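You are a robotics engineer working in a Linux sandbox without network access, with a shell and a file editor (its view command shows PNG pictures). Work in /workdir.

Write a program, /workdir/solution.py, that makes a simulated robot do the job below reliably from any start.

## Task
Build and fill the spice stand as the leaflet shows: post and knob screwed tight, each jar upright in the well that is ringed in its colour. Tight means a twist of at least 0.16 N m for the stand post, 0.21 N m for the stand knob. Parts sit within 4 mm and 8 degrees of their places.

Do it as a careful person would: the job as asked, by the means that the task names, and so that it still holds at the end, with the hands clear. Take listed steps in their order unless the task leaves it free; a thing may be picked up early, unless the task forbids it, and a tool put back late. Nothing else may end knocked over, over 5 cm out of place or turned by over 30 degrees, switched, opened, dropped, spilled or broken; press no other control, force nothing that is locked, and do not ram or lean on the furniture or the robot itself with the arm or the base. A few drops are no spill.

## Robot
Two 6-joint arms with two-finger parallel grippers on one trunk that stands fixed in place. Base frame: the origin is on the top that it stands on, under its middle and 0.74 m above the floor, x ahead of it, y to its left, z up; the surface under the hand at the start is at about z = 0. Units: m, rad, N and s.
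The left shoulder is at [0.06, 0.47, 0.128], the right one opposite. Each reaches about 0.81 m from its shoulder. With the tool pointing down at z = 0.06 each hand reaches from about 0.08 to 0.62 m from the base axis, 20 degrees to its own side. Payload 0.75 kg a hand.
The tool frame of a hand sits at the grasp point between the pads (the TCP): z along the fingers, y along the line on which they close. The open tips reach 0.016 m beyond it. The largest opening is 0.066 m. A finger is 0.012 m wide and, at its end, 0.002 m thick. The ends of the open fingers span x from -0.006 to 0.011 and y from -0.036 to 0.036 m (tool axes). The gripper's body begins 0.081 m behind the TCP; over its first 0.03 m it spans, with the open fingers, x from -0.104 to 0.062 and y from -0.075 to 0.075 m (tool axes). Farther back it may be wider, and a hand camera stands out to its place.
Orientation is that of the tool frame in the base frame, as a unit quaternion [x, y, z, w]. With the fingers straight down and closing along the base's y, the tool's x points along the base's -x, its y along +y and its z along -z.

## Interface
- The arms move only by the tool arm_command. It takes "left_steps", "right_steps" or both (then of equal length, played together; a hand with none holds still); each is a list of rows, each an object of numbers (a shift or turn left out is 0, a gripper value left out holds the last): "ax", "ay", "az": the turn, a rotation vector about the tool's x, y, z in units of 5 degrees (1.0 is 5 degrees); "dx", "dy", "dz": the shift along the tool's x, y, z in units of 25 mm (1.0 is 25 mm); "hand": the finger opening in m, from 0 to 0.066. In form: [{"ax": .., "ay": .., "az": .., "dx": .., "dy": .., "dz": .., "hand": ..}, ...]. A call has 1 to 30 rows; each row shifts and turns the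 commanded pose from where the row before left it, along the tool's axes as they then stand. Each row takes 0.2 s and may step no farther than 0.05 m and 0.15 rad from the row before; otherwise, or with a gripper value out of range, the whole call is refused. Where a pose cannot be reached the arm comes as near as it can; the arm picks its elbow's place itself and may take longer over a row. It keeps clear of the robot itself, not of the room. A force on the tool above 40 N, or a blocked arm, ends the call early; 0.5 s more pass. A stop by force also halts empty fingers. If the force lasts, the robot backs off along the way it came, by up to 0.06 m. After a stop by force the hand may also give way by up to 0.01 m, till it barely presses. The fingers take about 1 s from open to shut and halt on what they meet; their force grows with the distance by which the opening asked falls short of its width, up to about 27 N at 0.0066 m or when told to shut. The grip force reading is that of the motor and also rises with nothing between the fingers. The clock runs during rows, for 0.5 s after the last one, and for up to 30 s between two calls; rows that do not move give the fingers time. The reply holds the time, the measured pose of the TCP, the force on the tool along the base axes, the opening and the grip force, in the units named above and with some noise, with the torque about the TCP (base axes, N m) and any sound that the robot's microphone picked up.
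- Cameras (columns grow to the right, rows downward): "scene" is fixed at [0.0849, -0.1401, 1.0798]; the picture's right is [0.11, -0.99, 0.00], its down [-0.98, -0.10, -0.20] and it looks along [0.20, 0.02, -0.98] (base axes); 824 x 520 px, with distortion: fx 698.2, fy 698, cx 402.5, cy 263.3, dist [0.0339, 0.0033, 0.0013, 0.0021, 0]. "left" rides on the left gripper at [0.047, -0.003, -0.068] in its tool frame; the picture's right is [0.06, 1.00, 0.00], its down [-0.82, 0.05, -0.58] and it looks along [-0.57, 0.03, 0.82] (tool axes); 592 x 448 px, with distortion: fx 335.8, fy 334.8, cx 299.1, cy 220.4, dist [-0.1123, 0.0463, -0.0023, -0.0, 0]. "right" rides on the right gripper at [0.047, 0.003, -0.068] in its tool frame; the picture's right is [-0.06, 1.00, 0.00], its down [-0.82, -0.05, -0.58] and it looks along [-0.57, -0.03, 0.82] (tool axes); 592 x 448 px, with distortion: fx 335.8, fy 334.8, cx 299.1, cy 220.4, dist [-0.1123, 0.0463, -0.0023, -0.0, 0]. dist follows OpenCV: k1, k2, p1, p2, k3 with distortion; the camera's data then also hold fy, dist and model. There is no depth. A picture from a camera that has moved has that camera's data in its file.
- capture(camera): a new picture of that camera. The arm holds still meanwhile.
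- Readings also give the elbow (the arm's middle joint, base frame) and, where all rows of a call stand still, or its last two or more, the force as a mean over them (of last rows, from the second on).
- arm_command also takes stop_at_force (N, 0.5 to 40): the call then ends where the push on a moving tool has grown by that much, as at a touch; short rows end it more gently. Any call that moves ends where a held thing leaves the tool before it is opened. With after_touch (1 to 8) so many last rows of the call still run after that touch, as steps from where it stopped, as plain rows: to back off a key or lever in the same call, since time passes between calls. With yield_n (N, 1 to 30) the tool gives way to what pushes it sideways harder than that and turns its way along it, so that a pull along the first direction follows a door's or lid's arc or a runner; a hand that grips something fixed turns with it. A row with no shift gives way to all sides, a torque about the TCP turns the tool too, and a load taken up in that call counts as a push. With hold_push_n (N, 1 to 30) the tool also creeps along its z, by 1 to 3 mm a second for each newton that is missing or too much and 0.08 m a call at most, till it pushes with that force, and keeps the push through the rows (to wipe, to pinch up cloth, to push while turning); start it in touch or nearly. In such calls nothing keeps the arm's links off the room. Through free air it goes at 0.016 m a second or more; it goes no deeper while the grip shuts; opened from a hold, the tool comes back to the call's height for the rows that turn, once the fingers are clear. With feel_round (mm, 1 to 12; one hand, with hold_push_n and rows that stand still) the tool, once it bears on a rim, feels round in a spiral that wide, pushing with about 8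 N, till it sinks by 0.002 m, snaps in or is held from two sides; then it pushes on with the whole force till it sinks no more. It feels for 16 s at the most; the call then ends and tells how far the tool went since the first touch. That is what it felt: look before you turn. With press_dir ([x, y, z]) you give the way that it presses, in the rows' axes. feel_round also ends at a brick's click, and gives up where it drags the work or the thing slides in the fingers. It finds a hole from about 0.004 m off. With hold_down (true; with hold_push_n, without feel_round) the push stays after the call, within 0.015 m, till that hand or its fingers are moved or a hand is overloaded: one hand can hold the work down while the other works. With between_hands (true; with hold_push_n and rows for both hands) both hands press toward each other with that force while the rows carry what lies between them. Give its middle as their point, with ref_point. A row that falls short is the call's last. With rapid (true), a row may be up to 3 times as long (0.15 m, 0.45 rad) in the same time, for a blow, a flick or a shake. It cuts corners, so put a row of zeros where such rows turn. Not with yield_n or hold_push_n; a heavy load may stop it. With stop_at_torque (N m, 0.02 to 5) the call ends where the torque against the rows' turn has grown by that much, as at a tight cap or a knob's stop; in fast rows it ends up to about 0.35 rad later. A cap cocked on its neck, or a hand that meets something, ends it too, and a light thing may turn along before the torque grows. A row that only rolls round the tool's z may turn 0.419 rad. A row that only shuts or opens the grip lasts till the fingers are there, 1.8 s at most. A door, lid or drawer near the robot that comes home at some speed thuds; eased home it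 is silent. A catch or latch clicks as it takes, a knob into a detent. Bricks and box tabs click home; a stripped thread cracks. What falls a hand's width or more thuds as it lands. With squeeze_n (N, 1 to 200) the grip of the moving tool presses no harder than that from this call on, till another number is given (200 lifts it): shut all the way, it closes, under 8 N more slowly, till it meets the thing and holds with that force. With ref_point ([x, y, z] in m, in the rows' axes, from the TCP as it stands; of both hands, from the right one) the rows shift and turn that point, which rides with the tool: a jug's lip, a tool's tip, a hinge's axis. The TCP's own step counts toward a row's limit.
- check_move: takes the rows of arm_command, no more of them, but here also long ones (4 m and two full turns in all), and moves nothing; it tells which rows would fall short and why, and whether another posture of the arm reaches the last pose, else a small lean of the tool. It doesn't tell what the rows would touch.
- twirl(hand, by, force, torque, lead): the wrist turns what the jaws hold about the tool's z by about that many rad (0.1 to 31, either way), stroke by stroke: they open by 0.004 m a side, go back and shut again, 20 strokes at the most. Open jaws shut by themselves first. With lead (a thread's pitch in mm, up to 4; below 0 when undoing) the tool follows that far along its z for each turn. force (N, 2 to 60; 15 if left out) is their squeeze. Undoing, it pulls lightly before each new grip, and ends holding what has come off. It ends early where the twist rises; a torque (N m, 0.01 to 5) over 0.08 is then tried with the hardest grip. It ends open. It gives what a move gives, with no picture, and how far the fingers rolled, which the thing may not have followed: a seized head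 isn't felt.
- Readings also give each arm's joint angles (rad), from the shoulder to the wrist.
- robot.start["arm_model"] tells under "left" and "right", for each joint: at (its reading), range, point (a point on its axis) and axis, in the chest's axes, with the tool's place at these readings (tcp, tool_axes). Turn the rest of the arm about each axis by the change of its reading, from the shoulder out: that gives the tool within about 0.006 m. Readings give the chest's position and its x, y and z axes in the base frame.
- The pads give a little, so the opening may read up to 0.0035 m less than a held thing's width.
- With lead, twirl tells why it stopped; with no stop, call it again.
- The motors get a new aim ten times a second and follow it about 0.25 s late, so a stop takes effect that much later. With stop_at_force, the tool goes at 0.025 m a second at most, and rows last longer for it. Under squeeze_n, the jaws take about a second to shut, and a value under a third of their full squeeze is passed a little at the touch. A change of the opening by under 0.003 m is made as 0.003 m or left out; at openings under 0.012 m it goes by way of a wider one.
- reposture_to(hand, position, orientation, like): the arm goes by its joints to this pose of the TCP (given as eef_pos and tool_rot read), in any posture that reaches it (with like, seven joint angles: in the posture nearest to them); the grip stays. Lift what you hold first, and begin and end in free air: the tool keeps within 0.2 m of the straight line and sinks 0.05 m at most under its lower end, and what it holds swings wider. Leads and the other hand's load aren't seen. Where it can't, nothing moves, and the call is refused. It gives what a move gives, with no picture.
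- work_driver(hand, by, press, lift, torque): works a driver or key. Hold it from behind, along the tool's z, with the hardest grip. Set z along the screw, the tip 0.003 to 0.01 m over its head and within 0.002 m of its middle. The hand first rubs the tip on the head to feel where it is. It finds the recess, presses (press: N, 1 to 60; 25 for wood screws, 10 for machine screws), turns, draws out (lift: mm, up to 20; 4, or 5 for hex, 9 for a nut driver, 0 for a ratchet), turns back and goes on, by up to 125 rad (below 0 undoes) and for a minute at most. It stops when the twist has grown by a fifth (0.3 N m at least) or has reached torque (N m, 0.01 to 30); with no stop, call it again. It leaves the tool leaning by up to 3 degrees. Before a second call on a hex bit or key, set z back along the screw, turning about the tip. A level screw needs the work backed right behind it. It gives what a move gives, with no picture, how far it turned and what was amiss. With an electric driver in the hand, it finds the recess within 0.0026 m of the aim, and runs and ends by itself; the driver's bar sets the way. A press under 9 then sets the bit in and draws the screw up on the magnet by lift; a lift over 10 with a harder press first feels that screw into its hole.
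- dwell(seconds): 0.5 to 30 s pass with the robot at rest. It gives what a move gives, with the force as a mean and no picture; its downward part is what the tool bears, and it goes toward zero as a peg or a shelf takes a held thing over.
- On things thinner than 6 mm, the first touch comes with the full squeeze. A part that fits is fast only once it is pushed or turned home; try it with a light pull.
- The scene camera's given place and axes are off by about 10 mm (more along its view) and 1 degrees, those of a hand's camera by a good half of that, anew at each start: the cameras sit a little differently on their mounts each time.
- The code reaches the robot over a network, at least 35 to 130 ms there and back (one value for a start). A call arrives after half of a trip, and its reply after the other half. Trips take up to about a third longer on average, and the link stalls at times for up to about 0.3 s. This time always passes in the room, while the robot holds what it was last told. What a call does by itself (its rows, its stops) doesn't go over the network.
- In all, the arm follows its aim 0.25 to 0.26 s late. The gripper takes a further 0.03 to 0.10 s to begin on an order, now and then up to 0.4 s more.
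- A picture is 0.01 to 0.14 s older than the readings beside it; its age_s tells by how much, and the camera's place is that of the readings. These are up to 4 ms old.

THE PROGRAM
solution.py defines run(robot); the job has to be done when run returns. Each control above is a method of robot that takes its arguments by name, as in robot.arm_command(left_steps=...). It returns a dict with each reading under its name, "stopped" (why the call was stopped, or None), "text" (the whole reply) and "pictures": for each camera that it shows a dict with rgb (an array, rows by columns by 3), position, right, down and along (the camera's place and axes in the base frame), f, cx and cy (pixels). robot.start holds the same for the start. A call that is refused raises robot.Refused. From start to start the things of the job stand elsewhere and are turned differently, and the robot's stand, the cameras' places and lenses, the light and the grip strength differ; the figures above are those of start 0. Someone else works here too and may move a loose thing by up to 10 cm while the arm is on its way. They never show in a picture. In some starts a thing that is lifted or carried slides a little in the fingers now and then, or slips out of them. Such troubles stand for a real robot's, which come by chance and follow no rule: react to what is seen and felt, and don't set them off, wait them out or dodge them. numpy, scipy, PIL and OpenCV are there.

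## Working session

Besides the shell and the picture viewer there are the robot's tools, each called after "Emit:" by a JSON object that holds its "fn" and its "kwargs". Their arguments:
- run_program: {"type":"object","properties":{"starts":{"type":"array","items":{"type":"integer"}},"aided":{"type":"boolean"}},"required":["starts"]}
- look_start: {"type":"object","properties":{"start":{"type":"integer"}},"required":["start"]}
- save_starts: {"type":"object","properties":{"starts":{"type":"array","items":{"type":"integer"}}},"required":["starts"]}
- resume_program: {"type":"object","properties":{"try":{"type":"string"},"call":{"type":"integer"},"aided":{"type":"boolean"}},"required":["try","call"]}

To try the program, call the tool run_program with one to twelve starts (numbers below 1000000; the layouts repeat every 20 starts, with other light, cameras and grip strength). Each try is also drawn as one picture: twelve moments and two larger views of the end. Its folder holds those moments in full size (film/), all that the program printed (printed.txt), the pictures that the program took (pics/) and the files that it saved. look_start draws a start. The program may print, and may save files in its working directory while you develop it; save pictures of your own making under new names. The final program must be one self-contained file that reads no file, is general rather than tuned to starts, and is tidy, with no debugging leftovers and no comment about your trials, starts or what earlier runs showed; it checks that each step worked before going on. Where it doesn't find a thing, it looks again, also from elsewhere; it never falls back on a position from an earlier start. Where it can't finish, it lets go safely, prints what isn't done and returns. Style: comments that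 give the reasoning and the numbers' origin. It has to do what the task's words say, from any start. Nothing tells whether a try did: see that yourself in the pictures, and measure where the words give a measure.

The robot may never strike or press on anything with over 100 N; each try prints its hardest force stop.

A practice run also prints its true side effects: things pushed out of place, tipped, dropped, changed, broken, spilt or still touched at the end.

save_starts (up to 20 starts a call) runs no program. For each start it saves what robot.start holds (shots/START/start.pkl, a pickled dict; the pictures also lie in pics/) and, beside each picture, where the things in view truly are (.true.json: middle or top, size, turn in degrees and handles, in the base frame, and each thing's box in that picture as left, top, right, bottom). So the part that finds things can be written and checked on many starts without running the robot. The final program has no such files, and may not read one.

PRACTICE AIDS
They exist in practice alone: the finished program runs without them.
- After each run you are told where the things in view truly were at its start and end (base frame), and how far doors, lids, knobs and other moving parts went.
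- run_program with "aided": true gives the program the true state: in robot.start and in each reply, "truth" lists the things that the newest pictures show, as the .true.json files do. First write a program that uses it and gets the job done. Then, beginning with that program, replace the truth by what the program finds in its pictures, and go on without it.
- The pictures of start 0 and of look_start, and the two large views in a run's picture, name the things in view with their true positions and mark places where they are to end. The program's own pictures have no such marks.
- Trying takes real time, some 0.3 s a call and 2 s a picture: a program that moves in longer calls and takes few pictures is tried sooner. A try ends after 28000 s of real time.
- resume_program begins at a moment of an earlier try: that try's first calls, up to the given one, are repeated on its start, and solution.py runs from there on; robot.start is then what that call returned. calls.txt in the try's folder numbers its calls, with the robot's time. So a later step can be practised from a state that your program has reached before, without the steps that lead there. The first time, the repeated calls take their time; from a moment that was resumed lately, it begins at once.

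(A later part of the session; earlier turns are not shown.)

```bash
cd /workdir; cat src/d_linkage.py src/e_room.py src/f_arm.py
```

```text
# ---------------------------------------------------------------------------------------------
# The arms' geometry

class Linkage:
    """One arm's six joints: waist, shoulder, elbow, forearm roll, wrist pitch and wrist roll.
    The lengths and ranges are those of the robot's arm model."""
    UPPER, CRANK, FORE, HAND = 0.3, 0.05955, 0.3, 0.1997
    LOW = np.array([-2.9, -1.7, 0.0, -2.9, 0.25, -2.95])
    HIGH = np.array([2.9, 1.2, 2.9, 2.9, 2.15, 2.95])

    def __init__(self, shoulder):
        self.shoulder = np.array(shoulder)
        self.offsets, self.sag = np.zeros(6), np.zeros(6)

    def links(self, q):
        """For rows of joint angles: the elbows, the wrists, and the axes of forearm and tool."""
        upper = Rotation.from_euler("ZY", q[:, :2])
        fore = upper * Rotation.from_euler("YZ", q[:, 2:4])
        tool = fore * Rotation.from_euler("YZ", q[:, 4:])
        elbow = self.shoulder + upper.as_matrix() @ (self.CRANK, 0, self.UPPER)
        fore = fore.as_matrix()
        return elbow, elbow + self.FORE * fore[:, :, 2], fore, tool.as_matrix()

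    def tool(self, q):
        _, wrist, _, axes = self.links(q[None])
        return pose(axes[0], wrist[0] + self.HAND * axes[0, :, 2])

    def joints(self, T):
        """The joint angles, elbow up, for a tool pose; stretched out where it is too far."""
        wrist = T[:3, 3] - self.HAND * T[:3, 2] - self.shoulder
        far, upper = np.linalg.norm(wrist), np.hypot(self.UPPER, self.CRANK)
        crank = np.arctan2(self.CRANK, self.UPPER)
        bend = np.arccos(np.clip((far ** 2 - upper ** 2 - self.FORE ** 2)
                                 / (2 * upper * self.FORE), -1, 1))
        stoop = np.arccos(wrist[2] / far) - np.arctan2(self.FORE * np.sin(bend),
                                                       upper + self.FORE * np.cos(bend))
        M = (rot_z(bearing(wrist)) @ rot_y(stoop + bend)).T @ T[:3, :3]
        return np.array([bearing(wrist), stoop - crank, bend + crank, np.arctan2(M[1, 2], M[0, 2]),
                         np.arccos(np.clip(M[2, 2], -1, 1)), np.arctan2(M[2, 1], -M[2, 0])])

    def error(self, q):
        """How far the joints truly are from these readings: each by a fixed offset, and by a
        sag that grows with the lever of the hand's weight about it."""
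        elbow, wrist, fore, tool = (a[0] for a in self.links(q[None]))
        weight = wrist + 0.45 * self.HAND * tool[:, 2]
        level = rot_z(q[0])[:, 1]
        axes = np.array([UP, level, level, fore[:, 2], fore[:, 1], tool[:, 2]])
        levers = weight - np.array([self.shoulder, self.shoulder, elbow, wrist, wrist, wrist])
        return self.offsets + self.sag * (np.cross(levers, -UP) * axes).sum(axis=1)

    def true(self, reading):
        return reading + self.error(reading)

    def reading(self, q):
        return q - self.error(q - self.error(q))


def fit_linkages(sightings, foot):
    """Set the arms' joint errors and camera mounts from their sightings of the foot: for each
    arm, pairs of joint readings and a fit in the camera's frame. Gives the foot's pose, and how
    far the worst sighting is from agreeing with the others, in units of its expected error."""
    # Offsets reach 4 degrees, sag 1 degree; the fingers fix the mount to 0.3 mm and 0.3 degrees.
    of_arm = np.r_[[0.01] * 3, [0.03] * 3, 1e-6, 0.03, 0.05, 0.15, 0.15, 1e-6,
                   [0.0004] * 3, [0.005] * 3]
    spread = np.r_[0.02, 0.02, 0.0002, 1e-6, 1e-6, 0.06, np.tile(of_arm, len(sightings))]
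    # The model explains a sighting to about 0.5 mm and 0.15 degrees.
    scatter = np.diag(np.square([0.0005] * 3 + [0.0025] * 3))
    mounts = {arm: arm.mount for arm in sightings}

    def misses(x):
        x, found = x * spread, []
        to_foot = inverse(foot @ from_vector(x[:6]))
        for arm, values in zip(sightings, np.split(x[6:], len(sightings))):
            linkage = arm.linkage
            linkage.offsets, linkage.sag, on_tool = np.split(values, 3)
            arm.mount = from_vector(on_tool) @ mounts[arm]
            for reading, fit in sightings[arm]:
                miss = to_foot @ linkage.tool(linkage.true(reading)) @ arm.mount @ fit.pose
                found.append(np.linalg.solve(np.linalg.cholesky(fit.covariance + scatter),
                                             to_vector(miss)))
        return np.array(found)

    x = least_squares(lambda x: np.r_[misses(x).ravel(), x], 0 * spread, ftol=1e-3).x
    return foot @ from_vector((x * spread)[:6]), np.linalg.norm(misses(x), axis=1).max()


# ---------------------------------------------------------------------------------------------
# Keeping clear

def box(*spans):
    """Points at most 15 mm apart on the faces of a box with these spans in x, y and z."""
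    points = np.array(list(itertools.product(
        *(np.linspace(a, b, 2 + int(abs(b - a) / 0.015)) for a, b in spans))))
    return points[(points[:, :, None] == np.array(spans)).any(axis=(1, 2))]


def hand_pieces(gap):
    """Points on the convex pieces of the gripper at this opening, in the tool frame: the rail,
    the camera, the housing opposite it, the wrist, and the fingers with their carriages."""
    pieces = [box((-0.027, 0.027), (-0.075, 0.075), (-0.110, -0.081)),
              box((0.036, 0.065), (-0.014, 0.014), (-0.110, -0.070)),
              box((-0.104, -0.045), (-0.026, 0.026), (-0.143, -0.099)),
              skin_of([(0.04, -0.21, -0.14)])[::4]]
    for side in (1, -1):
        span = side * gap / 2, side * (gap / 2 + 0.029)
        pieces += [Fingers(gap).wedge(side), box((-0.029, 0.029), span, (-0.08, -0.066))]
    return pieces


@functools.lru_cache(maxsize=32)
def hand_skin(gap):
    return np.vstack(hand_pieces(gap))


class Room:
    """Where the parts were last seen, and how near a hand would come to anything."""
    TRAY_FLOOR, TRAY_RIM = 0.004, 0.020

    def __init__(self, shoulders):
        self.places, self.hands = {}, {}
        self.stand = {FOOT}  # The parts that are in place, and so move as one.
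        self.bases = [(shift(x, y), [(0.11, 0.0, 0.05), (0.08, 0.0, 0.19)])
                      for x, y, _ in shoulders]
        self.trunk = np.eye(4), [(0.045, 0.0, 1.2)]

    def top(self):
        return TIER if TIER in self.stand else FOOT

    def put(self, part, T):
        """Record a sighting. A lean under 3 degrees is taken for the error of the fit, and a
        plate of the stand takes the whole stand along."""
        if lean(T) < 3 * DEG or part in self.stand:
            T = pose(rot_z(bearing(T[:, 0])), apply(T, part.middle) - part.middle)
        if part in self.stand and isinstance(part, Plate):
            T[2, 3] = self.places[part][2, 3]
            move = T @ inverse(self.places[part])
            self.places.update({p: move @ self.places[p] for p in self.stand})
        self.places[part] = T

    def height_over(self, points):
        """How high points are over the table or, where they are over a plate, over that."""
        heights = points[:, 2]
        for plate in {FOOT, TIER} & set(self.places):
            on = apply(inverse(self.places[plate]), points)
            over = (np.hypot(on[:, 0], on[:, 1]) < plate.radius) & (on[:, 2] > -0.05)
            heights = np.where(over, np.minimum(heights, on[:, 2]), heights)
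        return heights

    def clearance(self, points, floor, ignore=()):
        """For each row of points, their least distance from the things in the room."""
        # The work space begins beside the trunk and ends at the back, where the leaflet leans.
        x, z = points[..., 0], points[..., 2]
        least = np.min([z - floor, x, 0.9 * (0.51 + 0.45 * z - x)], axis=(0, -1))
        low, high = points.reshape(-1, 3).min(axis=0), points.reshape(-1, 3).max(axis=0)
        things = [(T, part.solids) for part, T in self.places.items() if part not in ignore]
        things += [(T, [(0.11, -0.21, -0.066), (0.05, -0.066, 0.016)])
                   for side, T in self.hands.items() if side not in ignore]
        for T, solids in things + self.bases + [self.trunk]:
            for radius, bottom, top in solids:
                ends = apply(T, [bottom * UP, top * UP])
                if ((ends.min(axis=0) - high).max() < radius + 0.04
                        and (low - ends.max(axis=0)).max() < radius + 0.04):
                    off = points - T[:3, 3]
                    up = off @ T[:3, 2]
                    out = np.sqrt(np.maximum((off * off).sum(axis=-1) - up ** 2, 0)) - radius
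                    beyond = np.maximum(bottom - up, up - top)
                    distance = np.where((out > 0) & (beyond > 0), np.hypot(out, beyond),
                                        np.maximum(out, beyond))
                    least = np.minimum(least, distance.min(axis=-1))
        return least


# ---------------------------------------------------------------------------------------------
# Moving an arm

class Arm:
    """One arm, moved in true joint angles and true poses of the tool."""
    OPEN = 0.066
    REACH = 0.592   # Shoulder to wrist; nearer to the full 0.606 the joints no longer follow.
    STRETCH = 0.008  # Beyond that reach, for a moment and with less accuracy.
    ROLL = 2.8  # Either way, a little short of the wrist's stops.
    MARGIN = 0.018  # Kept on fast moves, where the tool strays by up to 15 mm.

    def __init__(self, robot, side, linkage, room):
        self.robot, self.side, self.linkage, self.room = robot, side, linkage, room
        self.read(robot.start)
        # Rows are steps from the commanded pose, so the program keeps track of it.
        self.lose_command()
        self.gain = 1.0
        self.given_mount = inverse(self.tool()) @ View(robot.start["pictures"][side]).pose
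        self.mount = self.given_mount
        self.held, self.in_hand, self.grip_used, self.shut = None, None, None, False
        self.chance = np.random.default_rng(0)

    def read(self, reply):
        # The third reading is no joint, and the left arm's rolls count the other way round.
        signs = (-1, 1, 1, -1, 1, -1) if self.side == "left" else 1
        self.reading = np.delete(reply[self.side + "_joint angles"], 2) * signs
        self.gap = reply[self.side + "_finger_gap"]
        self.reply = reply
        self.room.hands[self.side] = self.tool()

    def q(self):
        return self.linkage.true(self.reading)

    def tool(self):
        return self.linkage.tool(self.q())

    def capture(self):
        reply = self.robot.capture(camera=self.side)
        return View(reply["pictures"][self.side], self.gain)

    def reading_of(self, view):
        """The joint readings for a picture: its camera's place gives them with more digits."""
        return self.linkage.joints(view.pose @ inverse(self.given_mount))

    def look(self):
        """A picture from the hand's camera, at its true pose and with the fingers blotted out."""
        view = self.capture()
        view.tool = self.linkage.tool(self.linkage.true(self.reading_of(view)))
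        view.pose = view.tool @ self.mount
        return view.without(apply(view.tool, Fingers(self.gap).wedge(side)) for side in (1, -1))

    def skin(self):
        """Points on the gripper and on what it holds, in the tool frame."""
        return np.vstack([hand_skin(self.gap)]
                         + ([apply(self.in_hand, self.held.skin)] if self.held else []))

    def clearance(self, q, skin=None, floor=Room.TRAY_RIM, ignore=(), stretch=0.0):
        """For rows of joint angles, how near the hand and forearm come to anything; negative
        too where the posture is out of the arm's range by more than `stretch`."""
        q = np.atleast_2d(q)
        skin = self.skin() if skin is None else skin
        elbow, wrist, _, axes = self.linkage.links(q)
        hand = (wrist + Linkage.HAND * axes[:, :, 2])[:, None] + skin @ axes.transpose(0, 2, 1)
        forearm = wrist[:, None] + np.linspace(0, 0.3, 4)[:, None] * (elbow - wrist)[:, None]
        least = np.minimum(self.room.clearance(hand, floor, (self.side, *ignore)),
                           self.room.clearance(forearm, floor, [self.side]) - 0.03)
        return np.where(self.slack(q) >= -stretch, least, -1.0)

    def slack(self, q):
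        """For rows of joint angles, how far they are inside the arm's range, about in m."""
        q = np.atleast_2d(q) - self.linkage.offsets
        elbow, wrist, _, _ = self.linkage.links(q)
        # check_move shows that the robot keeps its forearms out of this ellipse round its trunk.
        x, y, _ = np.linspace(elbow, wrist, 7).T
        trunk = 0.152 * (np.hypot(x / 0.152, y / 0.316).min(axis=1) - 1) - self.STRETCH - 0.004
        # A wall may stand close beside the shoulder: the elbow doesn't swing out past it.
        return np.min([0.2 * np.minimum(q - Linkage.LOW, Linkage.HIGH - q).min(axis=1),
                       self.REACH - np.linalg.norm(wrist - self.linkage.shoulder, axis=1), trunk,
                       abs(self.linkage.shoulder[1]) + 0.05 - abs(elbow[:, 1])], axis=0)

    @staticmethod
    def sweep(a, b):
        """About how far the hand's farthest corner travels between two postures."""
        return np.linalg.norm((b - a) * (0.5, 0.5, 0.4, 0.2, 0.22, 0.11), axis=-1)

    def between(self, a, b, step):
        return np.linspace(a, b, 2 + int(self.sweep(a, b) / step))[1:]

    def line(self, start, end, step):
        """Joint angles along the straight line between two poses of the tool."""
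        way = to_vector(inverse(start) @ end)
        n = 1 + int(max(np.linalg.norm(way[:3]), 0.15 * np.linalg.norm(way[3:])) / step)
        return np.array([self.linkage.joints(blend(start, end, (i + 1) / n)) for i in range(n)])

    def route(self, goal):
        """The corners of a clear way to a posture: straight, or over one or two chance points."""
        start, skin = self.q(), self.skin()
        stretch = max(0.0, 0.002 - self.slack([start, goal]).min())
        ends = self.clearance([start, goal], skin, stretch=stretch)
        if ends[1] < 0.002:
            raise Trouble(f"the {self.side} hand has no room where it is to go")

        def clear(a, b):
            q = self.between(a, b, 0.012)
            # The margin may be as small as it is at either end, and grows away from there.
            need = np.minimum(ends[0] + 0.3 * self.sweep(start, q), ends[1] + 0.3 * self.sweep(q, goal))
            return (self.clearance(q, skin, stretch=stretch) >= np.minimum(need - 0.002, self.MARGIN)).all()

        if clear(start, goal):
            return [goal]
        firsts, lasts, ways = [], [], []
        for attempt in range(600):
            T = self.linkage.tool(start + self.chance.choice([0, 0, 0.3, 0.5, 0.7, 1, 1]) * (goal - start))
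            aside = self.chance.normal(size=3) * (0.03 + attempt / 4000)
            via = self.linkage.joints(shift(aside[0], aside[1], 1.5 * abs(aside[2])) @ T)
            if self.clearance(via, skin)[0] < self.MARGIN:
                continue
            first, last = clear(start, via), clear(via, goal)
            if first and last:
                ways.append([via])
            elif first:
                ways += [[via, other] for other in lasts[-3:] if clear(via, other)]
                firsts.append(via)
            elif last:
                ways += [[other, via] for other in firsts[-3:] if clear(other, via)]
                lasts.append(via)
            if len(ways) >= 4:
                break
        if not ways:
            raise Trouble(f"the {self.side} arm found no clear way")
        return min(ways, key=lambda w: self.sweep(np.array([start] + w), np.array(w + [goal])).sum()) + [goal]

    def send(self, rows, **options):
        """Play rows; tells why they were stopped, or None."""
        for i in range(0, len(rows), 30):
            self.read(self.robot.arm_command(**{self.side + "_steps": rows[i:i + 30]}, **options))
            if self.reply["stopped"] or "out of reach" in self.reply["text"]:
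                self.lose_command()
                return self.reply["stopped"] or "out of reach"
        return None

    def lose_command(self):
        """The robot has changed the commanded pose by itself, to near the measured one."""
        self.command, self.command_known = self.reading, False
        self.aim, self.turning, self.trim = self.q(), np.zeros(6), np.zeros(3)

    def fix_command(self):
        """Command the present pose outright. Only in free air."""
        T = self.linkage.tool(self.command)
        self.read(self.robot.reposture_to(
            hand=self.side, position=T[:3, 3].tolist(), like=self.reply[self.side + "_joint angles"],
            orientation=Rotation.from_matrix(T[:3, :3]).as_quat().tolist()))
        self.command_known = True

    def lead(self, q):
        """How far each joint's command must run ahead of it, by the way it last turned. Friction
        and sag were measured by moving to and fro; the shoulder's grow with the arm's reach."""
        wrist = self.linkage.links(q[None])[1][0] - self.linkage.shoulder
        reach = np.hypot(wrist[0], wrist[1])
        sag = np.array([0, 0.005 - 0.061 * reach, -0.006, 0, -0.004, 0])
        friction = np.array([0.003, 0.004 + 0.031 * reach, 0.010, 0.003, 0.006, 0.003])
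        return sag + self.turning * friction

    def rows_to(self, command):
        """Rows that take the commanded pose to that of these joint angles."""
        start, end = self.linkage.tool(self.command), self.linkage.tool(command)
        way = to_vector(inverse(start) @ end)
        n = 1 + int(max(np.linalg.norm(way[:3]) / 0.048, np.linalg.norm(way[3:]) / 0.145))
        self.command, rows = command, []
        for i in range(n):
            move = blend(start, end, i / n)[:3, :3].T @ (end[:3, 3] - start[:3, 3]) / n
            rows.append(dict(zip(("dx", "dy", "dz", "ax", "ay", "az"),
                                 np.r_[move / 0.025, way[3:] / n / (5 * DEG)].tolist())))
        return rows

    def follow(self, path, **options):
        """Lead the joints through these angles, a row each."""
        rows = []
        for q in path:
            moves = abs(q - self.aim) > 0.0015  # One step of the encoders.
            self.turning = np.where(moves, np.sign(q - self.aim), self.turning)
            self.aim = np.where(moves, q, self.aim)
            rows += self.rows_to(self.linkage.reading(q) + self.lead(q))
        return self.send(rows, **options)

    def travel(self, T):
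        """Go to a pose by a clear way."""
        self.trim = np.zeros(3)
        for corner in self.route(self.linkage.joints(T)):
            stopped = self.follow(self.between(self.aim, corner, 0.035))
            if stopped:
                raise Trouble(f"the {self.side} arm was stopped on its way: {stopped}")
            if not self.command_known and self.clearance(self.q())[0] > 0.025:
                self.fix_command()

    def slide(self, *poses, **options):
        """Go slowly along straight lines through these poses."""
        poses = [self.linkage.tool(self.aim)] + [shift(*self.trim) @ T for T in poses]
        return self.follow(np.vstack([self.line(a, b, 0.006) for a, b in zip(poses, poses[1:])]),
                           **options)

    def above(self, T, height):
        """The pose this far above T, or as far as the arm reaches."""
        path = self.line(T, shift(z=height) @ T, 0.002)
        return shift(z=height * np.mean(self.slack(path) > -self.STRETCH)) @ T

    def rise(self, height):
        self.trim = np.zeros(3)
        self.slide(self.above(self.tool(), height))

    def aimed(self):
        """The pose that the last slide was meant for, or the one where it was stopped."""
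        return shift(*-self.trim) @ self.linkage.tool(self.aim)

    def settle(self, T, within, point=(0, 0, 0)):
        """Bring a point of the tool this near to its place, seen from above. Each try comes down
        the same way, so the joints' friction errs alike, and is aimed off by the last error."""
        for _ in range(6):
            off = apply(T, point) - apply(self.tool(), point)
            if np.hypot(off[0], off[1]) < within and abs(off[2]) < 0.003:
                return
            # A third of an error is chance.
            self.trim = np.clip(self.trim + 0.7 * off, -0.012, 0.012)
            self.slide(self.above(T, 0.008), T)

    def roll(self, angle, step=0.41, **options):
        """Turn the wrist alone, clockwise as seen from behind, in rows of at most this step."""
        n, turn = 1 + int(abs(angle) / step), angle * np.eye(6)[5]
        self.command, self.aim = self.command + turn, self.aim + turn
        return self.send(n * [{"az": angle / n / (5 * DEG)}], **options)

    def grip(self, gap):
        self.shut = gap == 0
        self.send([{"hand": gap}, {}])

    def holds(self, grip):
        # The pads give by up to 3.5 mm, and their slope takes up to 3 mm more.
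        return -0.009 < self.gap - grip.width < 0.003

    def park(self):
        """Wait high up before the own shoulder, out of the other arm's way."""
        T = pose(facing(0), self.linkage.shoulder + (0.19, 0, 0.14))
        if np.linalg.norm(self.tool()[:3, 3] - T[:3, 3]) > 0.03:
            self.travel(T)

    def shapes(self):
        """Convex hulls that hold the upper arm, the forearm and the hand."""
        elbow, wrist = (a[0] for a in self.linkage.links(self.q()[None])[:2])
        ball = 0.05 * np.vstack([circle(8), UP, -UP])
        return [np.vstack([a + ball, b + ball]) for a, b in
                ((self.linkage.shoulder, elbow), (elbow, wrist))] + [
                    apply(self.tool(), piece) for piece in hand_pieces(self.gap)]
```

```bash
cd /workdir; cat src/g_lookout.py src/h_plan.py
```

```text
# ---------------------------------------------------------------------------------------------
# Knowing where the parts are

def grid(x, y, step, z=(0, 0)):
    """Points this far apart that fill the spans in x, y and z."""
    spans = (np.linspace(a, b, 1 + int(round((b - a) / step))) for a, b in (x, y, z))
    return np.stack(np.meshgrid(*spans), axis=-1).reshape(-1, 3)


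def every_way(part, middles, axes):
    """The feet and axes of a turned part that has any of these middles and any of these axes."""
    axes = np.repeat(axes, len(middles), axis=0)
    return np.resize(middles, axes.shape) - part.height / 2 * axes, axes


class Lookout:
    """Keeps the room's record true, with the hands' cameras: the scene camera may look past an
    arm or along the table. `unsure` holds the parts whose recorded place no picture has
    confirmed yet, or that one has missed there; `lost` holds those that have to be searched
    for, with the point to begin at."""
    TABLE = (0.02, 0.52), (-0.68, 0.56)  # As far as the hands can work, in x and in y.
    MIDDLE = np.array([0.33, -0.05, 0.0])

    def __init__(self, room, arms):
        self.room, self.places, self.arms = room, room.places, arms
        self.unsure, self.lost = set(), {}
        self.chance = np.random.default_rng(0)

    def make_way(self, arm=None):
        for other in self.arms:
            if other is not arm:
                other.park()

    def viewpoints(self, arm, target, distances):
        """Clear postures in which the camera sees the target just short of the fingertips (27
        degrees from the tool's axis), and the ways from the target to the camera."""
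        outward, tools = bearing(target - arm.linkage.shoulder), []
        for turn, slant, distance in itertools.product(range(-150, 151, 25), range(10, 60, 12),
                                                       distances):
            axes = facing(outward + turn * DEG, (slant - 27) * DEG)
            eye = target + distance * rot_z(outward + turn * DEG) @ rot_y(-slant * DEG) @ UP
            tools.append(pose(axes, eye - axes @ arm.mount[:3, 3]))
        q = np.array([arm.linkage.joints(T) for T in tools])
        # The fingers stay above the post's height, in case a part stands where none is recorded.
        clear = (arm.clearance(q) > 0.04) & (np.array(tools)[:, 2, 3] > 0.17)
        return q[clear], (np.array(tools) @ arm.mount)[clear, :3, 3] - target

    def sight_foot(self, arm):
        """Fit the camera's mount to the fingers, and the foot to nine very different views."""
        self.make_way(arm)
        x, y, _ = target = self.places[FOOT][:3, 3]
        q, _ = self.viewpoints(arm, target, (0.24, 0.3, 0.36))
        if not len(q):
            raise Trouble(f"the {arm.side} hand can't get a view of the foot")
        chosen = [q[arm.sweep(q, np.median(q, axis=0)).argmin()]]
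        while len(chosen) < 9:
            chosen.append(q[np.min([arm.sweep(q, c) for c in chosen], axis=0).argmax()])
        views, mounts = [], []
        while chosen:
            nearest = chosen.pop(int(arm.sweep(np.array(chosen), arm.q()).argmin()))
            arm.travel(arm.linkage.tool(nearest))
            views.append(arm.capture())
            mounts.append(to_vector(inverse(arm.linkage.tool(arm.reading)) @ views[-1].pose))
        arm.given_mount = from_vector(np.mean(mounts, axis=0))
        region = (x - 0.18, x + 0.18, y - 0.18, y + 0.18)
        fits = [(view, find_plate(view, FOOT, FOOT.height, region)) for view in views]
        fits = [(view, fit) for view, fit in fits if fit.hits > 120]
        if len(fits) < 5:
            raise Trouble(f"the {arm.side} camera saw the foot too seldom")
        gain = colour_gain([(view, fit.pose) for view, fit in fits])
        arm.gain = arm.gain * gain
        # In the mean of the pictures only the fingers stay sharp.
        steady = copy.copy(views[0])
        steady.rgb = (np.mean([view.rgb for view in views], axis=0) * gain).astype(np.float32)
        steady.pose = arm.given_mount
        fingers = find_fingers(steady, arm.gap, np.eye(4))
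        if fingers.hits < 50:
            raise Trouble(f"the {arm.side} camera doesn't show its fingers clearly")
        arm.mount = inverse(fingers.pose) @ arm.given_mount
        for view, fit in fits:
            fit.pose = inverse(view.pose) @ fit.pose
        return [(arm.reading_of(view), fit) for view, fit in fits]

    def calibrate(self):
        """Find the foot and calibrate both arms on it."""
        fits = (self.anywhere(view, FOOT) for view in self.search_views(self.MIDDLE))
        fit = next(filter(None, fits), None)
        if not fit:
            raise Trouble("the foot is not to be found")
        self.places[FOOT] = shift(z=FOOT.height)
        self.room.put(FOOT, fit.pose)
        foot, worst = fit_linkages({arm: self.sight_foot(arm) for arm in self.arms},
                                   self.places[FOOT])
        self.room.put(FOOT, foot)
        # The first arm looks once more, in case the foot has been moved meanwhile.
        fits = (self.near(view, FOOT)[0] for view in self.views_of(foot[:3, 3], arms=self.arms[:1]))
        if worst > 5 or not any(fit and apart(fit.pose, foot) < 0.005 for fit in fits):
            raise Trouble("the views of the foot don't agree")

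    def survey(self):
        """Make a first record of what stands to the left and to the right of the foot."""
        targets = self.places[FOOT][:3, 3] + [(0, 0.3, 0), (0, -0.3, 0)]
        views = [view for target in targets
                 for view in itertools.islice(self.views_of(target, 0.36, 15, each=3), 3)]
        for part in (TIER, *JARS.values(), POST, KNOB):
            fits = [self.anywhere(view, part) for view in views]
            if any(fits):
                self.room.put(part, max(filter(None, fits), key=lambda fit: fit.score).pose)
                self.unsure.add(part)
            else:
                self.lose(part, targets[0 if part in JARS.values() else 1])

    def prepare(self):
        self.calibrate()
        self.survey()

    def uncovered(self, view, part):
        """The view without the parts that may stand before this one."""
        T, eye = self.places[part], view.pose
        things = {**self.places, **{arm.held: arm.tool() @ arm.in_hand
                                    for arm in self.arms if arm.held}}
        hulls = []
        for other, S in things.items():
            if Plate in (type(part), type(other)):
                covers = apply(S, other.middle)[2] > apply(T, part.middle)[2]
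            else:
                covers = (other not in self.places or apart(S, eye) < apart(T, eye)
                          and apply(S, other.skin)[:, 2].max() > apply(T, part.skin)[:, 2].min())
            if covers and other is not part:
                hulls += [apply(S, skin_of([solid])) for solid in other.solids]
        return view.without(hulls)

    def near(self, view, part, reach=0.012):
        """The fit of a part within this reach of its recorded place, or None; and the share of
        its edges that would show there."""
        T, view = self.places[part], self.uncovered(view, part)
        edges = part.edges(apply(inverse(T), view.pose[:3, 3]))[0]
        shown = view.shows(apply(T, edges))
        if shown * len(edges) < 25:
            return None, shown
        # Only a part that has fallen is likely to have tipped or to lie higher or lower.
        fallen = 3 if lean(T) else 1
        if isinstance(part, Plate):
            spread = [0.005, 0.005, 0.002 * fallen, 0.008 * fallen, 0.008 * fallen, 0.05]
            starts = sorted(grid((-reach, reach), (-reach, reach), reach / 2), key=np.linalg.norm)
            fits = (fit_edges(view, part, shift(*start) @ T, spread, (10, 5, 3, 1.5))
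                    for start in starts)
            return next((fit for fit in fits if fit.hits >= 20 and fit.share > 0.6), None), shown
        distance = np.linalg.norm(apply(T, part.middle) - view.pose[:3, 3])
        step = np.clip(distance / 60, 0.002, 0.004)
        middles = apply(T, part.height / 2 * UP) + grid((-reach, reach), (-reach, reach), step)
        # The two ends of a lying jar are easily mixed up from afar.
        axes = [T[:3, 2], -T[:3, 2]] if lean(T) > 45 * DEG else [T[:3, 2]]
        fit = find_turned(view, part, *every_way(part, middles, axes), step,
                          [0.01, 0.01, 0.003 * fallen, 0.04 * fallen, 0.04 * fallen, 1e-6], T)
        return (fit if self.believable(part, fit) else None), shown

    def believable(self, part, fit):
        """Wood grain and shadows meet up to 60 % of a turned part's outline, the part itself
        mostly over 70 %. An empty well can pass for a tipped jar, but one sunk in the plate."""
        if not fit or fit.share < 0.6:
            return False
        axis = apply(fit.pose, np.outer([0.25, 0.5, 0.75], part.height * UP))
        return lean(fit.pose) < 15 * DEG or self.room.height_over(axis).min() > 0.4 * part.radius

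    def surface(self, step):
        """Points on the table or the trays' floors, and on the plates where these cover them."""
        spots = grid(*self.TABLE, step)
        spots[:, 2] = np.maximum(1 - self.room.height_over(spots + UP), 0.003)
        return spots

    def anywhere(self, view, part, last=None, wrong=()):
        """Search a picture for a part that stands on the table. One that was lost at the point
        `last` may also have fallen, but is not at the points known to be wrong."""
        if isinstance(part, Plate):
            fit = max((find_plate(view, part, part.height + z, np.ravel(self.TABLE))
                       for z in ([0.002] if last is None else np.arange(0.002, 0.14, 0.044))),
                      key=lambda f: f.hits)
            return fit if fit.hits > 80 and fit.share > (0.7 if last is None else 0.4) else None
        # Other parts and the dark insides of the wells could be taken for it.
        wells = np.vstack([apply(T, list(p.wells.values())) for p, T in self.places.items()
                           if isinstance(p, Plate)])
        view = view.without(well + 0.021 * circle(12) for well in wells)
        rest = view.without(apply(T, p.skin) for p, T in self.places.items() if isinstance(p, Turned)
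                            and (p not in self.room.stand or SEATS[p][0] is self.room.top()))
        spots = self.surface(0.004)
        searches = [(rest, spots[spots[:, 2] < 0.01] + part.height / 2 * UP, [UP], 0.004, 0.02)]
        if last is not None:
            raised = np.vstack([spots[spots[:, 2] > 0.01], wells - 0.016 * UP])
            heap = np.vstack([grid((-0.12, 0.12), (-0.12, 0.12), 0.008) + (*last[:2], z)
                              for z in np.arange(0.03, 0.2, 0.03)])
            heap = heap[self.room.height_over(heap) > 0.01]
            searches += [(rest, raised + part.height / 2 * UP, [UP], 0.004, 0.02),
                         (rest, self.surface(0.007) + part.radius * UP, circle(24), 0.007, 0.15),
                         (view, heap, sphere(120), 0.008, 0.2)]
        fits = []
        for picture, middles, axes, step, loose in searches:
            for point in wrong:
                middles = middles[np.linalg.norm(middles - point, axis=1) > 0.02]
            fit = find_turned(picture, part, *every_way(part, middles, axes), step,
                              [0.01, 0.01, loose / 15, loose, loose, 1e-6])
            if self.believable(part, fit) and fit.hits > 45:
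                fits.append(fit)
                if fit.share > 0.72 and fit.hits > 80:
                    break
        return max(fits, key=lambda f: f.score, default=None)

    def review(self, view, parts):
        """Bring the record of these parts up to date from a picture. Gives their fits."""
        fits = {}
        for part in set(parts) & set(self.places):
            fit, shown = self.near(view, part, 0.016 if part in self.unsure else 0.008)
            if fit and shown > (0.15 if isinstance(part, Plate) else 0.35):
                fits[part] = fit
            elif shown > 0.7:
                self.unsure.add(part)
        # A shift that the parts share is the arm's own error in this posture, up to 10 mm. The
        # hidden ones go along with it, and one that has shifted otherwise needs another look.
        shifts = {p: apply(fit.pose, p.middle) - apply(self.places[p], p.middle)
                  for p, fit in fits.items()}
        shared = np.median(list(shifts.values()), axis=0) if len(shifts) > 2 else None
        for part in set(parts) & set(self.places):
            if part in fits:
                self.room.put(part, fits[part].pose)
                self.unsure.discard(part)
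                if shared is not None and np.linalg.norm(shifts[part] - shared) > 0.008:
                    self.unsure.add(part)
            elif shared is not None:
                self.room.put(part, shift(*shared) @ self.places[part])
        return fits

    def loose_parts(self, around, reach):
        return [p for p, T in self.places.items()
                if p not in self.room.stand and apart(T, around) < reach]

    def views_of(self, target, distance=0.27, slant=30, ignore=(), arms=None, each=2):
        """Pictures of a point from several sides by each hand in turn, the nearer hand first,
        from about this distance and this many degrees off the vertical."""
        for arm in arms or sorted(self.arms, key=lambda a: abs(target - a.linkage.shoulder)[1]):
            self.make_way(arm)
            q, rays = self.viewpoints(arm, target, distance * np.array([0.85, 1, 1.25]))
            if len(q):
                sight = target + np.linspace(0.02, 0.6, 20)[:, None] * rays[:, None]
                cost = ((self.room.clearance(sight, -1, (arm.side, *ignore)) < 0.01)
                        + 2 * abs(np.linalg.norm(rays, axis=1) / distance - 1)
                        + abs(np.arccos(unit(rays)[:, 2]) - slant * DEG)
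                        + 0.3 * arm.sweep(q, arm.q()) + 0.1 * abs(q[:, 5]))
                for _ in range(each):
                    best, sides = (cost + 10 * (arm.clearance(q) < 0.02)).argmin(), unit(rays[:, :2])
                    cost += 1.5 * (sides @ sides[best] > np.cos(40 * DEG))
                    arm.travel(arm.linkage.tool(q[best]))
                    yield self.look(arm)

    def table_views(self):
        """A picture of the table's middle by each empty hand, with the parts blotted out."""
        hulls = [apply(T, part.skin) for part, T in self.places.items()]
        return [view.without(hulls) for arm in self.arms if not arm.held
                for view in self.views_of(np.array([0.25, 0.2 * arm.linkage.shoulder[1], 0]),
                                          0.36, 15, arms=[arm], each=1)]

    def look(self, arm):
        """A picture by one hand, with the other arm and the arms' bases blotted out."""
        shapes = [shape for other in self.arms if other is not arm for shape in other.shapes()]
        return arm.look().without(shapes + [apply(T, skin_of(solids)) for T, solids in self.room.bases])

    def inspect(self, part, proof=1):
        """Go and look at a part and what stands round it; tells whether the pictures show it
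        there, with this many more edge points met than missed."""
        for view in self.views_of(apply(self.places[part], part.middle), ignore=[part]):
            self.unsure.add(part)
            fits = self.review(view, {part, *self.loose_parts(self.places[part], 0.2)})
            if part not in self.unsure:
                proof -= fits[part].score
                if proof <= 0:
                    return True
        return False

    def search_views(self, last):
        """The table bit by bit, beginning where a part was last known. The slant is left to
        chance, so that a second search looks behind other things than the first."""
        spots = sorted(grid((0.2, 0.44), (-0.6, 0.48), 0.24), key=lambda p: np.linalg.norm(p - last))
        yield from self.views_of(last * (1, 1, 0), 0.33, self.chance.uniform(10, 25))
        for target in spots:
            yield from itertools.islice(self.views_of(target, 0.36, self.chance.uniform(10, 35)), 2)

    def lose(self, part, last):
        self.lost[part] = last
        self.unsure.discard(part)
        if part not in self.room.stand:
            self.places.pop(part, None)

    def find(self, part):
        """Search for a lost part. A find must be borne out by more than one good picture gives."""
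        last, wrong = self.lost[part], []
        self.lose(part, last)
        for view in self.search_views(last):
            for _ in range(2):
                fit = self.anywhere(view, part, last, wrong)
                if not fit:
                    break
                self.room.put(part, fit.pose)
                if self.inspect(part, 130):
                    del self.lost[part]
                    return
                self.lose(part, last)
                wrong.append(apply(fit.pose, part.height / 2 * UP))
        raise Trouble(f"the {part.name} is not to be found")

    def make_sure(self):
        """Look at all doubtful parts, then search for the lost ones."""
        while self.unsure or self.lost:
            part = min(self.unsure or self.lost, key=lambda p: p.name)
            if part in self.lost:
                self.find(part)
            elif not self.inspect(part):
                self.lose(part, apply(self.places[part], part.middle))

    def measure_held(self, arm, view):
        """Measure how a part sits in the fingers: it may have slid, or swung about the line
        between the pads."""
        part = arm.held
        swung = [view.tool @ pose(rot_y(a * DEG), 0.008 * UP) @ shift(z=-0.008) @ arm.in_hand
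                 for a in sorted(range(-32, 33, 4), key=abs)]
        if isinstance(part, Plate):
            fit = max((fit_edges(view, part, T, [0.005] * 3 + [0.05] * 3, (16, 8, 4, 2, 1.5))
                       for T in swung[:9]), key=lambda f: f.score)
        else:
            slides = grid((-0.008, 0.008), (0, 0), 0.002, (-0.01, 0.024)) @ view.tool[:3, :3].T
            fit = find_turned(view, part, np.vstack([T[:3, 3] + slides for T in swung]),
                              np.repeat([T[:3, 2] for T in swung], len(slides), axis=0), 0.002,
                              [0.005] * 3 + [0.06, 0.06, 1e-6], swung[0])
        if not fit or fit.share < 0.45:
            raise Trouble(f"the {part.name} is not seen in the fingers")
        arm.in_hand = inverse(view.tool) @ fit.pose
        return fit


# ---------------------------------------------------------------------------------------------
# Choosing grips

class Grip:
    """A way to hold a part: its pose in the tool frame, its width between the pads, the openings
    before it is taken and after it is let go, and how much less this grip is liked (in m of
    clearance)."""

    def __init__(self, in_hand, width, wide, narrow, cost=0.0):
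        self.in_hand, self.width = in_hand, width
        self.wide, self.narrow, self.cost = wide, narrow, cost


Move = collections.namedtuple("Move", "rating arm grip")
NO_MOVE = Move(-1.0, None, None)


def grip_at(point, axes, pad):
    """A part's pose in the tool frame, with this spot of the pads at this point of the part."""
    return inverse(pose(axes, point - axes @ pad))


def grips_across(part, heights, tilts, pad=(0.003, 0, 0.008)):
    """Grips on a turned part at these heights, the first being the best, and at these tilts in
    degrees. At a tilt of 10 the camera sees a jar's side, and its well under it."""
    found = []
    for height, tilt in itertools.product(heights, tilts):
        width = round(2 * part.radius_at(height), 3)
        found.append(Grip(grip_at(height * UP, facing(0, tilt * DEG), pad), width, width + 0.02,
                          width + 0.012,
                          0.0001 * min(abs(tilt - 10), 40) + 0.05 * abs(heights[0] - height)))
    return found


def placing_grips(part):
    if part is TIER:
        # By the wall between two wells, with the middle of the tier before the camera and the
        # fingertips 11 mm down in the wells.
        wells, pad = list(TIER.wells.values()), (0.003, 0, Fingers.TIP - 0.011)
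        return [Grip(grip_at((a + b) / 2, facing(bearing(-a - b)), pad), 0.025, 0.042, 0.040)
                for a, b in zip(wells, np.roll(wells, 1, axis=0))]
    if part in (POST, KNOB):
        # The post's flange and the lower edge of the knob's head lie 10 mm behind the fingertips
        # and on the wrist's axis, ready to be turned.
        return grips_across(part, [0.103 if part is POST else 0.0211], [0], (0, 0, 0.004))
    # Beyond 30 degrees the well drops out of the picture.
    return grips_across(part, [0.056], [0, 10, 20, 30])


def carrying_grips(part):
    """Grips for moving a part however it lies; none in which the camera sees it end on."""
    if part is TIER:
        return placing_grips(part)
    heights = {POST: [0.055], KNOB: [0.028]}.get(part, [0.056, 0.038, 0.018])
    return grips_across(part, heights, [*range(-140, -59, 10), *range(-20, 121, 10)])


def raking_grips(part):
    """No true grips: the open fingers reach only 9 mm down a lying part, and one of them stands
    right beside it, where a gap is too narrow for more."""
    if part is TIER:
        return []
    heights = {POST: [0.055], KNOB: [0.028]}.get(part, [0.038, 0.064, 0.012])
    radius, found = part.radius_at(heights[0]), []
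    for side in (1, -1):
        pad = 0.003, side * (Arm.OPEN / 2 - radius), Fingers.TIP + radius - 0.009
        found += grips_across(part, heights, [-120, -100, -80, 60, 80, 100], pad)
    return [Grip(grip.in_hand, grip.width, Arm.OPEN, Arm.OPEN, grip.cost) for grip in found]


def holding_poses(arm, part, T, in_hand):
    """The tool's poses for holding a part at T. A turned part may be taken from any side: the
    first is the one that the hand is turned to now or, if the part lies, has the pads level."""
    if isinstance(part, Plate):
        return np.array([T @ inverse(in_hand)])
    axes = (arm.tool() @ in_hand)[:3, :3]
    if lean(T) > 45 * DEG:
        axes = turn_onto(UP, T[:3, 2]) @ rot_z(bearing(T[:3, 2]))
    axes = turn_onto(axes[:, 2], T[:3, 2]) @ axes
    return np.array([pose(axes @ rot_z(a * DEG), T[:3, 3]) @ inverse(in_hand)
                     for a in range(0, 360, 15)])


def twisted(tool, in_hand, height, angle):
    """The tool's pose with the part that it holds raised and turned about its own axis."""
    return shift(z=height) @ tool @ in_hand @ pose(rot_z(angle)) @ inverse(in_hand)


def best_posture(arm, part, T, in_hand, gap, rise, twist=0.0):
    """The tool's best pose for holding a part at T, and a rating of the room that the hand has
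    there and on its way straight down from `rise` above, twisting the part to and fro; None
    where it has none."""
    tools = holding_poses(arm, part, T, in_hand)
    # The fingers point downward and, so that they come down on either side, stand abreast.
    tools = tools[(tools[:, 2, 2] < -0.25) & (abs(tools[:, 2, 1]) < 0.3)]
    if not len(tools):
        return None, -1.0
    way = dict.fromkeys([(0, 0), (rise / 2, twist), (rise / 2, -twist), (rise, 0)])
    q = np.array([[arm.linkage.joints(twisted(tool, in_hand, *step)) for step in way]
                  for tool in tools])
    slack = arm.slack(q.reshape(-1, 6)).reshape(-1, len(way))
    inside = (slack[:, 0] > -arm.STRETCH / 2) & (slack.min(axis=1) > -arm.STRETCH)
    if not inside.any():
        return None, -1.0
    tools, q, slack = tools[inside], q[inside], slack[inside].min(axis=1)
    clear = arm.clearance(q.reshape(-1, 6), hand_skin(gap), Room.TRAY_FLOOR, [part], arm.STRETCH)
    clear = clear.reshape(-1, len(way)).min(axis=1)
    rating = (np.minimum(clear, 0.014) + 0.3 * np.minimum(slack, 0.02)
              - 0.002 * (1 + tools[:, 2, 2]) - 0.008 * abs(tools[:, 2, 1])
              - 0.0015 * abs(q[:, 0, 5]) - 0.003 * arm.sweep(q[:, 0], arm.q()).clip(0, 0.3))
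    # A hand that is already there doesn't turn for a small gain.
    there = np.linalg.norm(tools[:, :3, :3] - arm.tool()[:3, :3], axis=(1, 2)) < 0.15
    there &= apart(T, arm.tool()) < 0.08
    k = np.where(clear > 0.003, rating + 0.004 * there, -1).argmax()
    return (tools[k], rating[k]) if clear[k] > 0.003 else (None, -1.0)


def takes(arms, part, T, grips):
    """The ways to take a part that is at T, each as its rating, arm and grip; the best first."""
    found = []
    for arm, grip in itertools.product(arms, grips):
        tool, rating = best_posture(arm, part, T, grip.in_hand, grip.wide, 0.05)
        if tool is not None:
            found.append(Move(rating - grip.cost, arm, grip))
    return sorted(found, key=lambda move: -move.rating)


def best_move(part, ways, end):
    """Of these ways to take a part, the best for setting it down at a pose, or NO_MOVE."""
    best = NO_MOVE
    for rating, arm, grip in ways:
        if rating > best.rating:
            tool, at_end = best_posture(arm, part, end, grip.in_hand, grip.narrow, hover(part),
                                        wiggle(part) if lean(end) < DEG else 0.0)
            if tool is not None and at_end - grip.cost > best.rating:
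                best = Move(min(rating, at_end - grip.cost), arm, grip)
    return best


def resting(part, spot, heading=None):
    """A part's pose with its middle over a spot: upright, or lying with its top that way."""
    if heading is None:
        return shift(*spot + (part.height if isinstance(part, Plate) else 0) * UP)
    axes = rot_z(heading) @ rot_y(np.pi / 2)
    return pose(axes, spot + part.radius * UP - part.height / 2 * axes[:, 2])


def hover(part):
    """The height over its seat at which a part is lined up: 5 mm clear of the stud or rim."""
    return SEATS[part][2] + 0.005


def wiggle(part):
    """A well is only 1 mm wider than its jar. Twisted to and fro by this much on its way in,
    the jar slips off the well's bevel instead of sticking there."""
    return 4 * DEG if part in JARS.values() else 0.0
```

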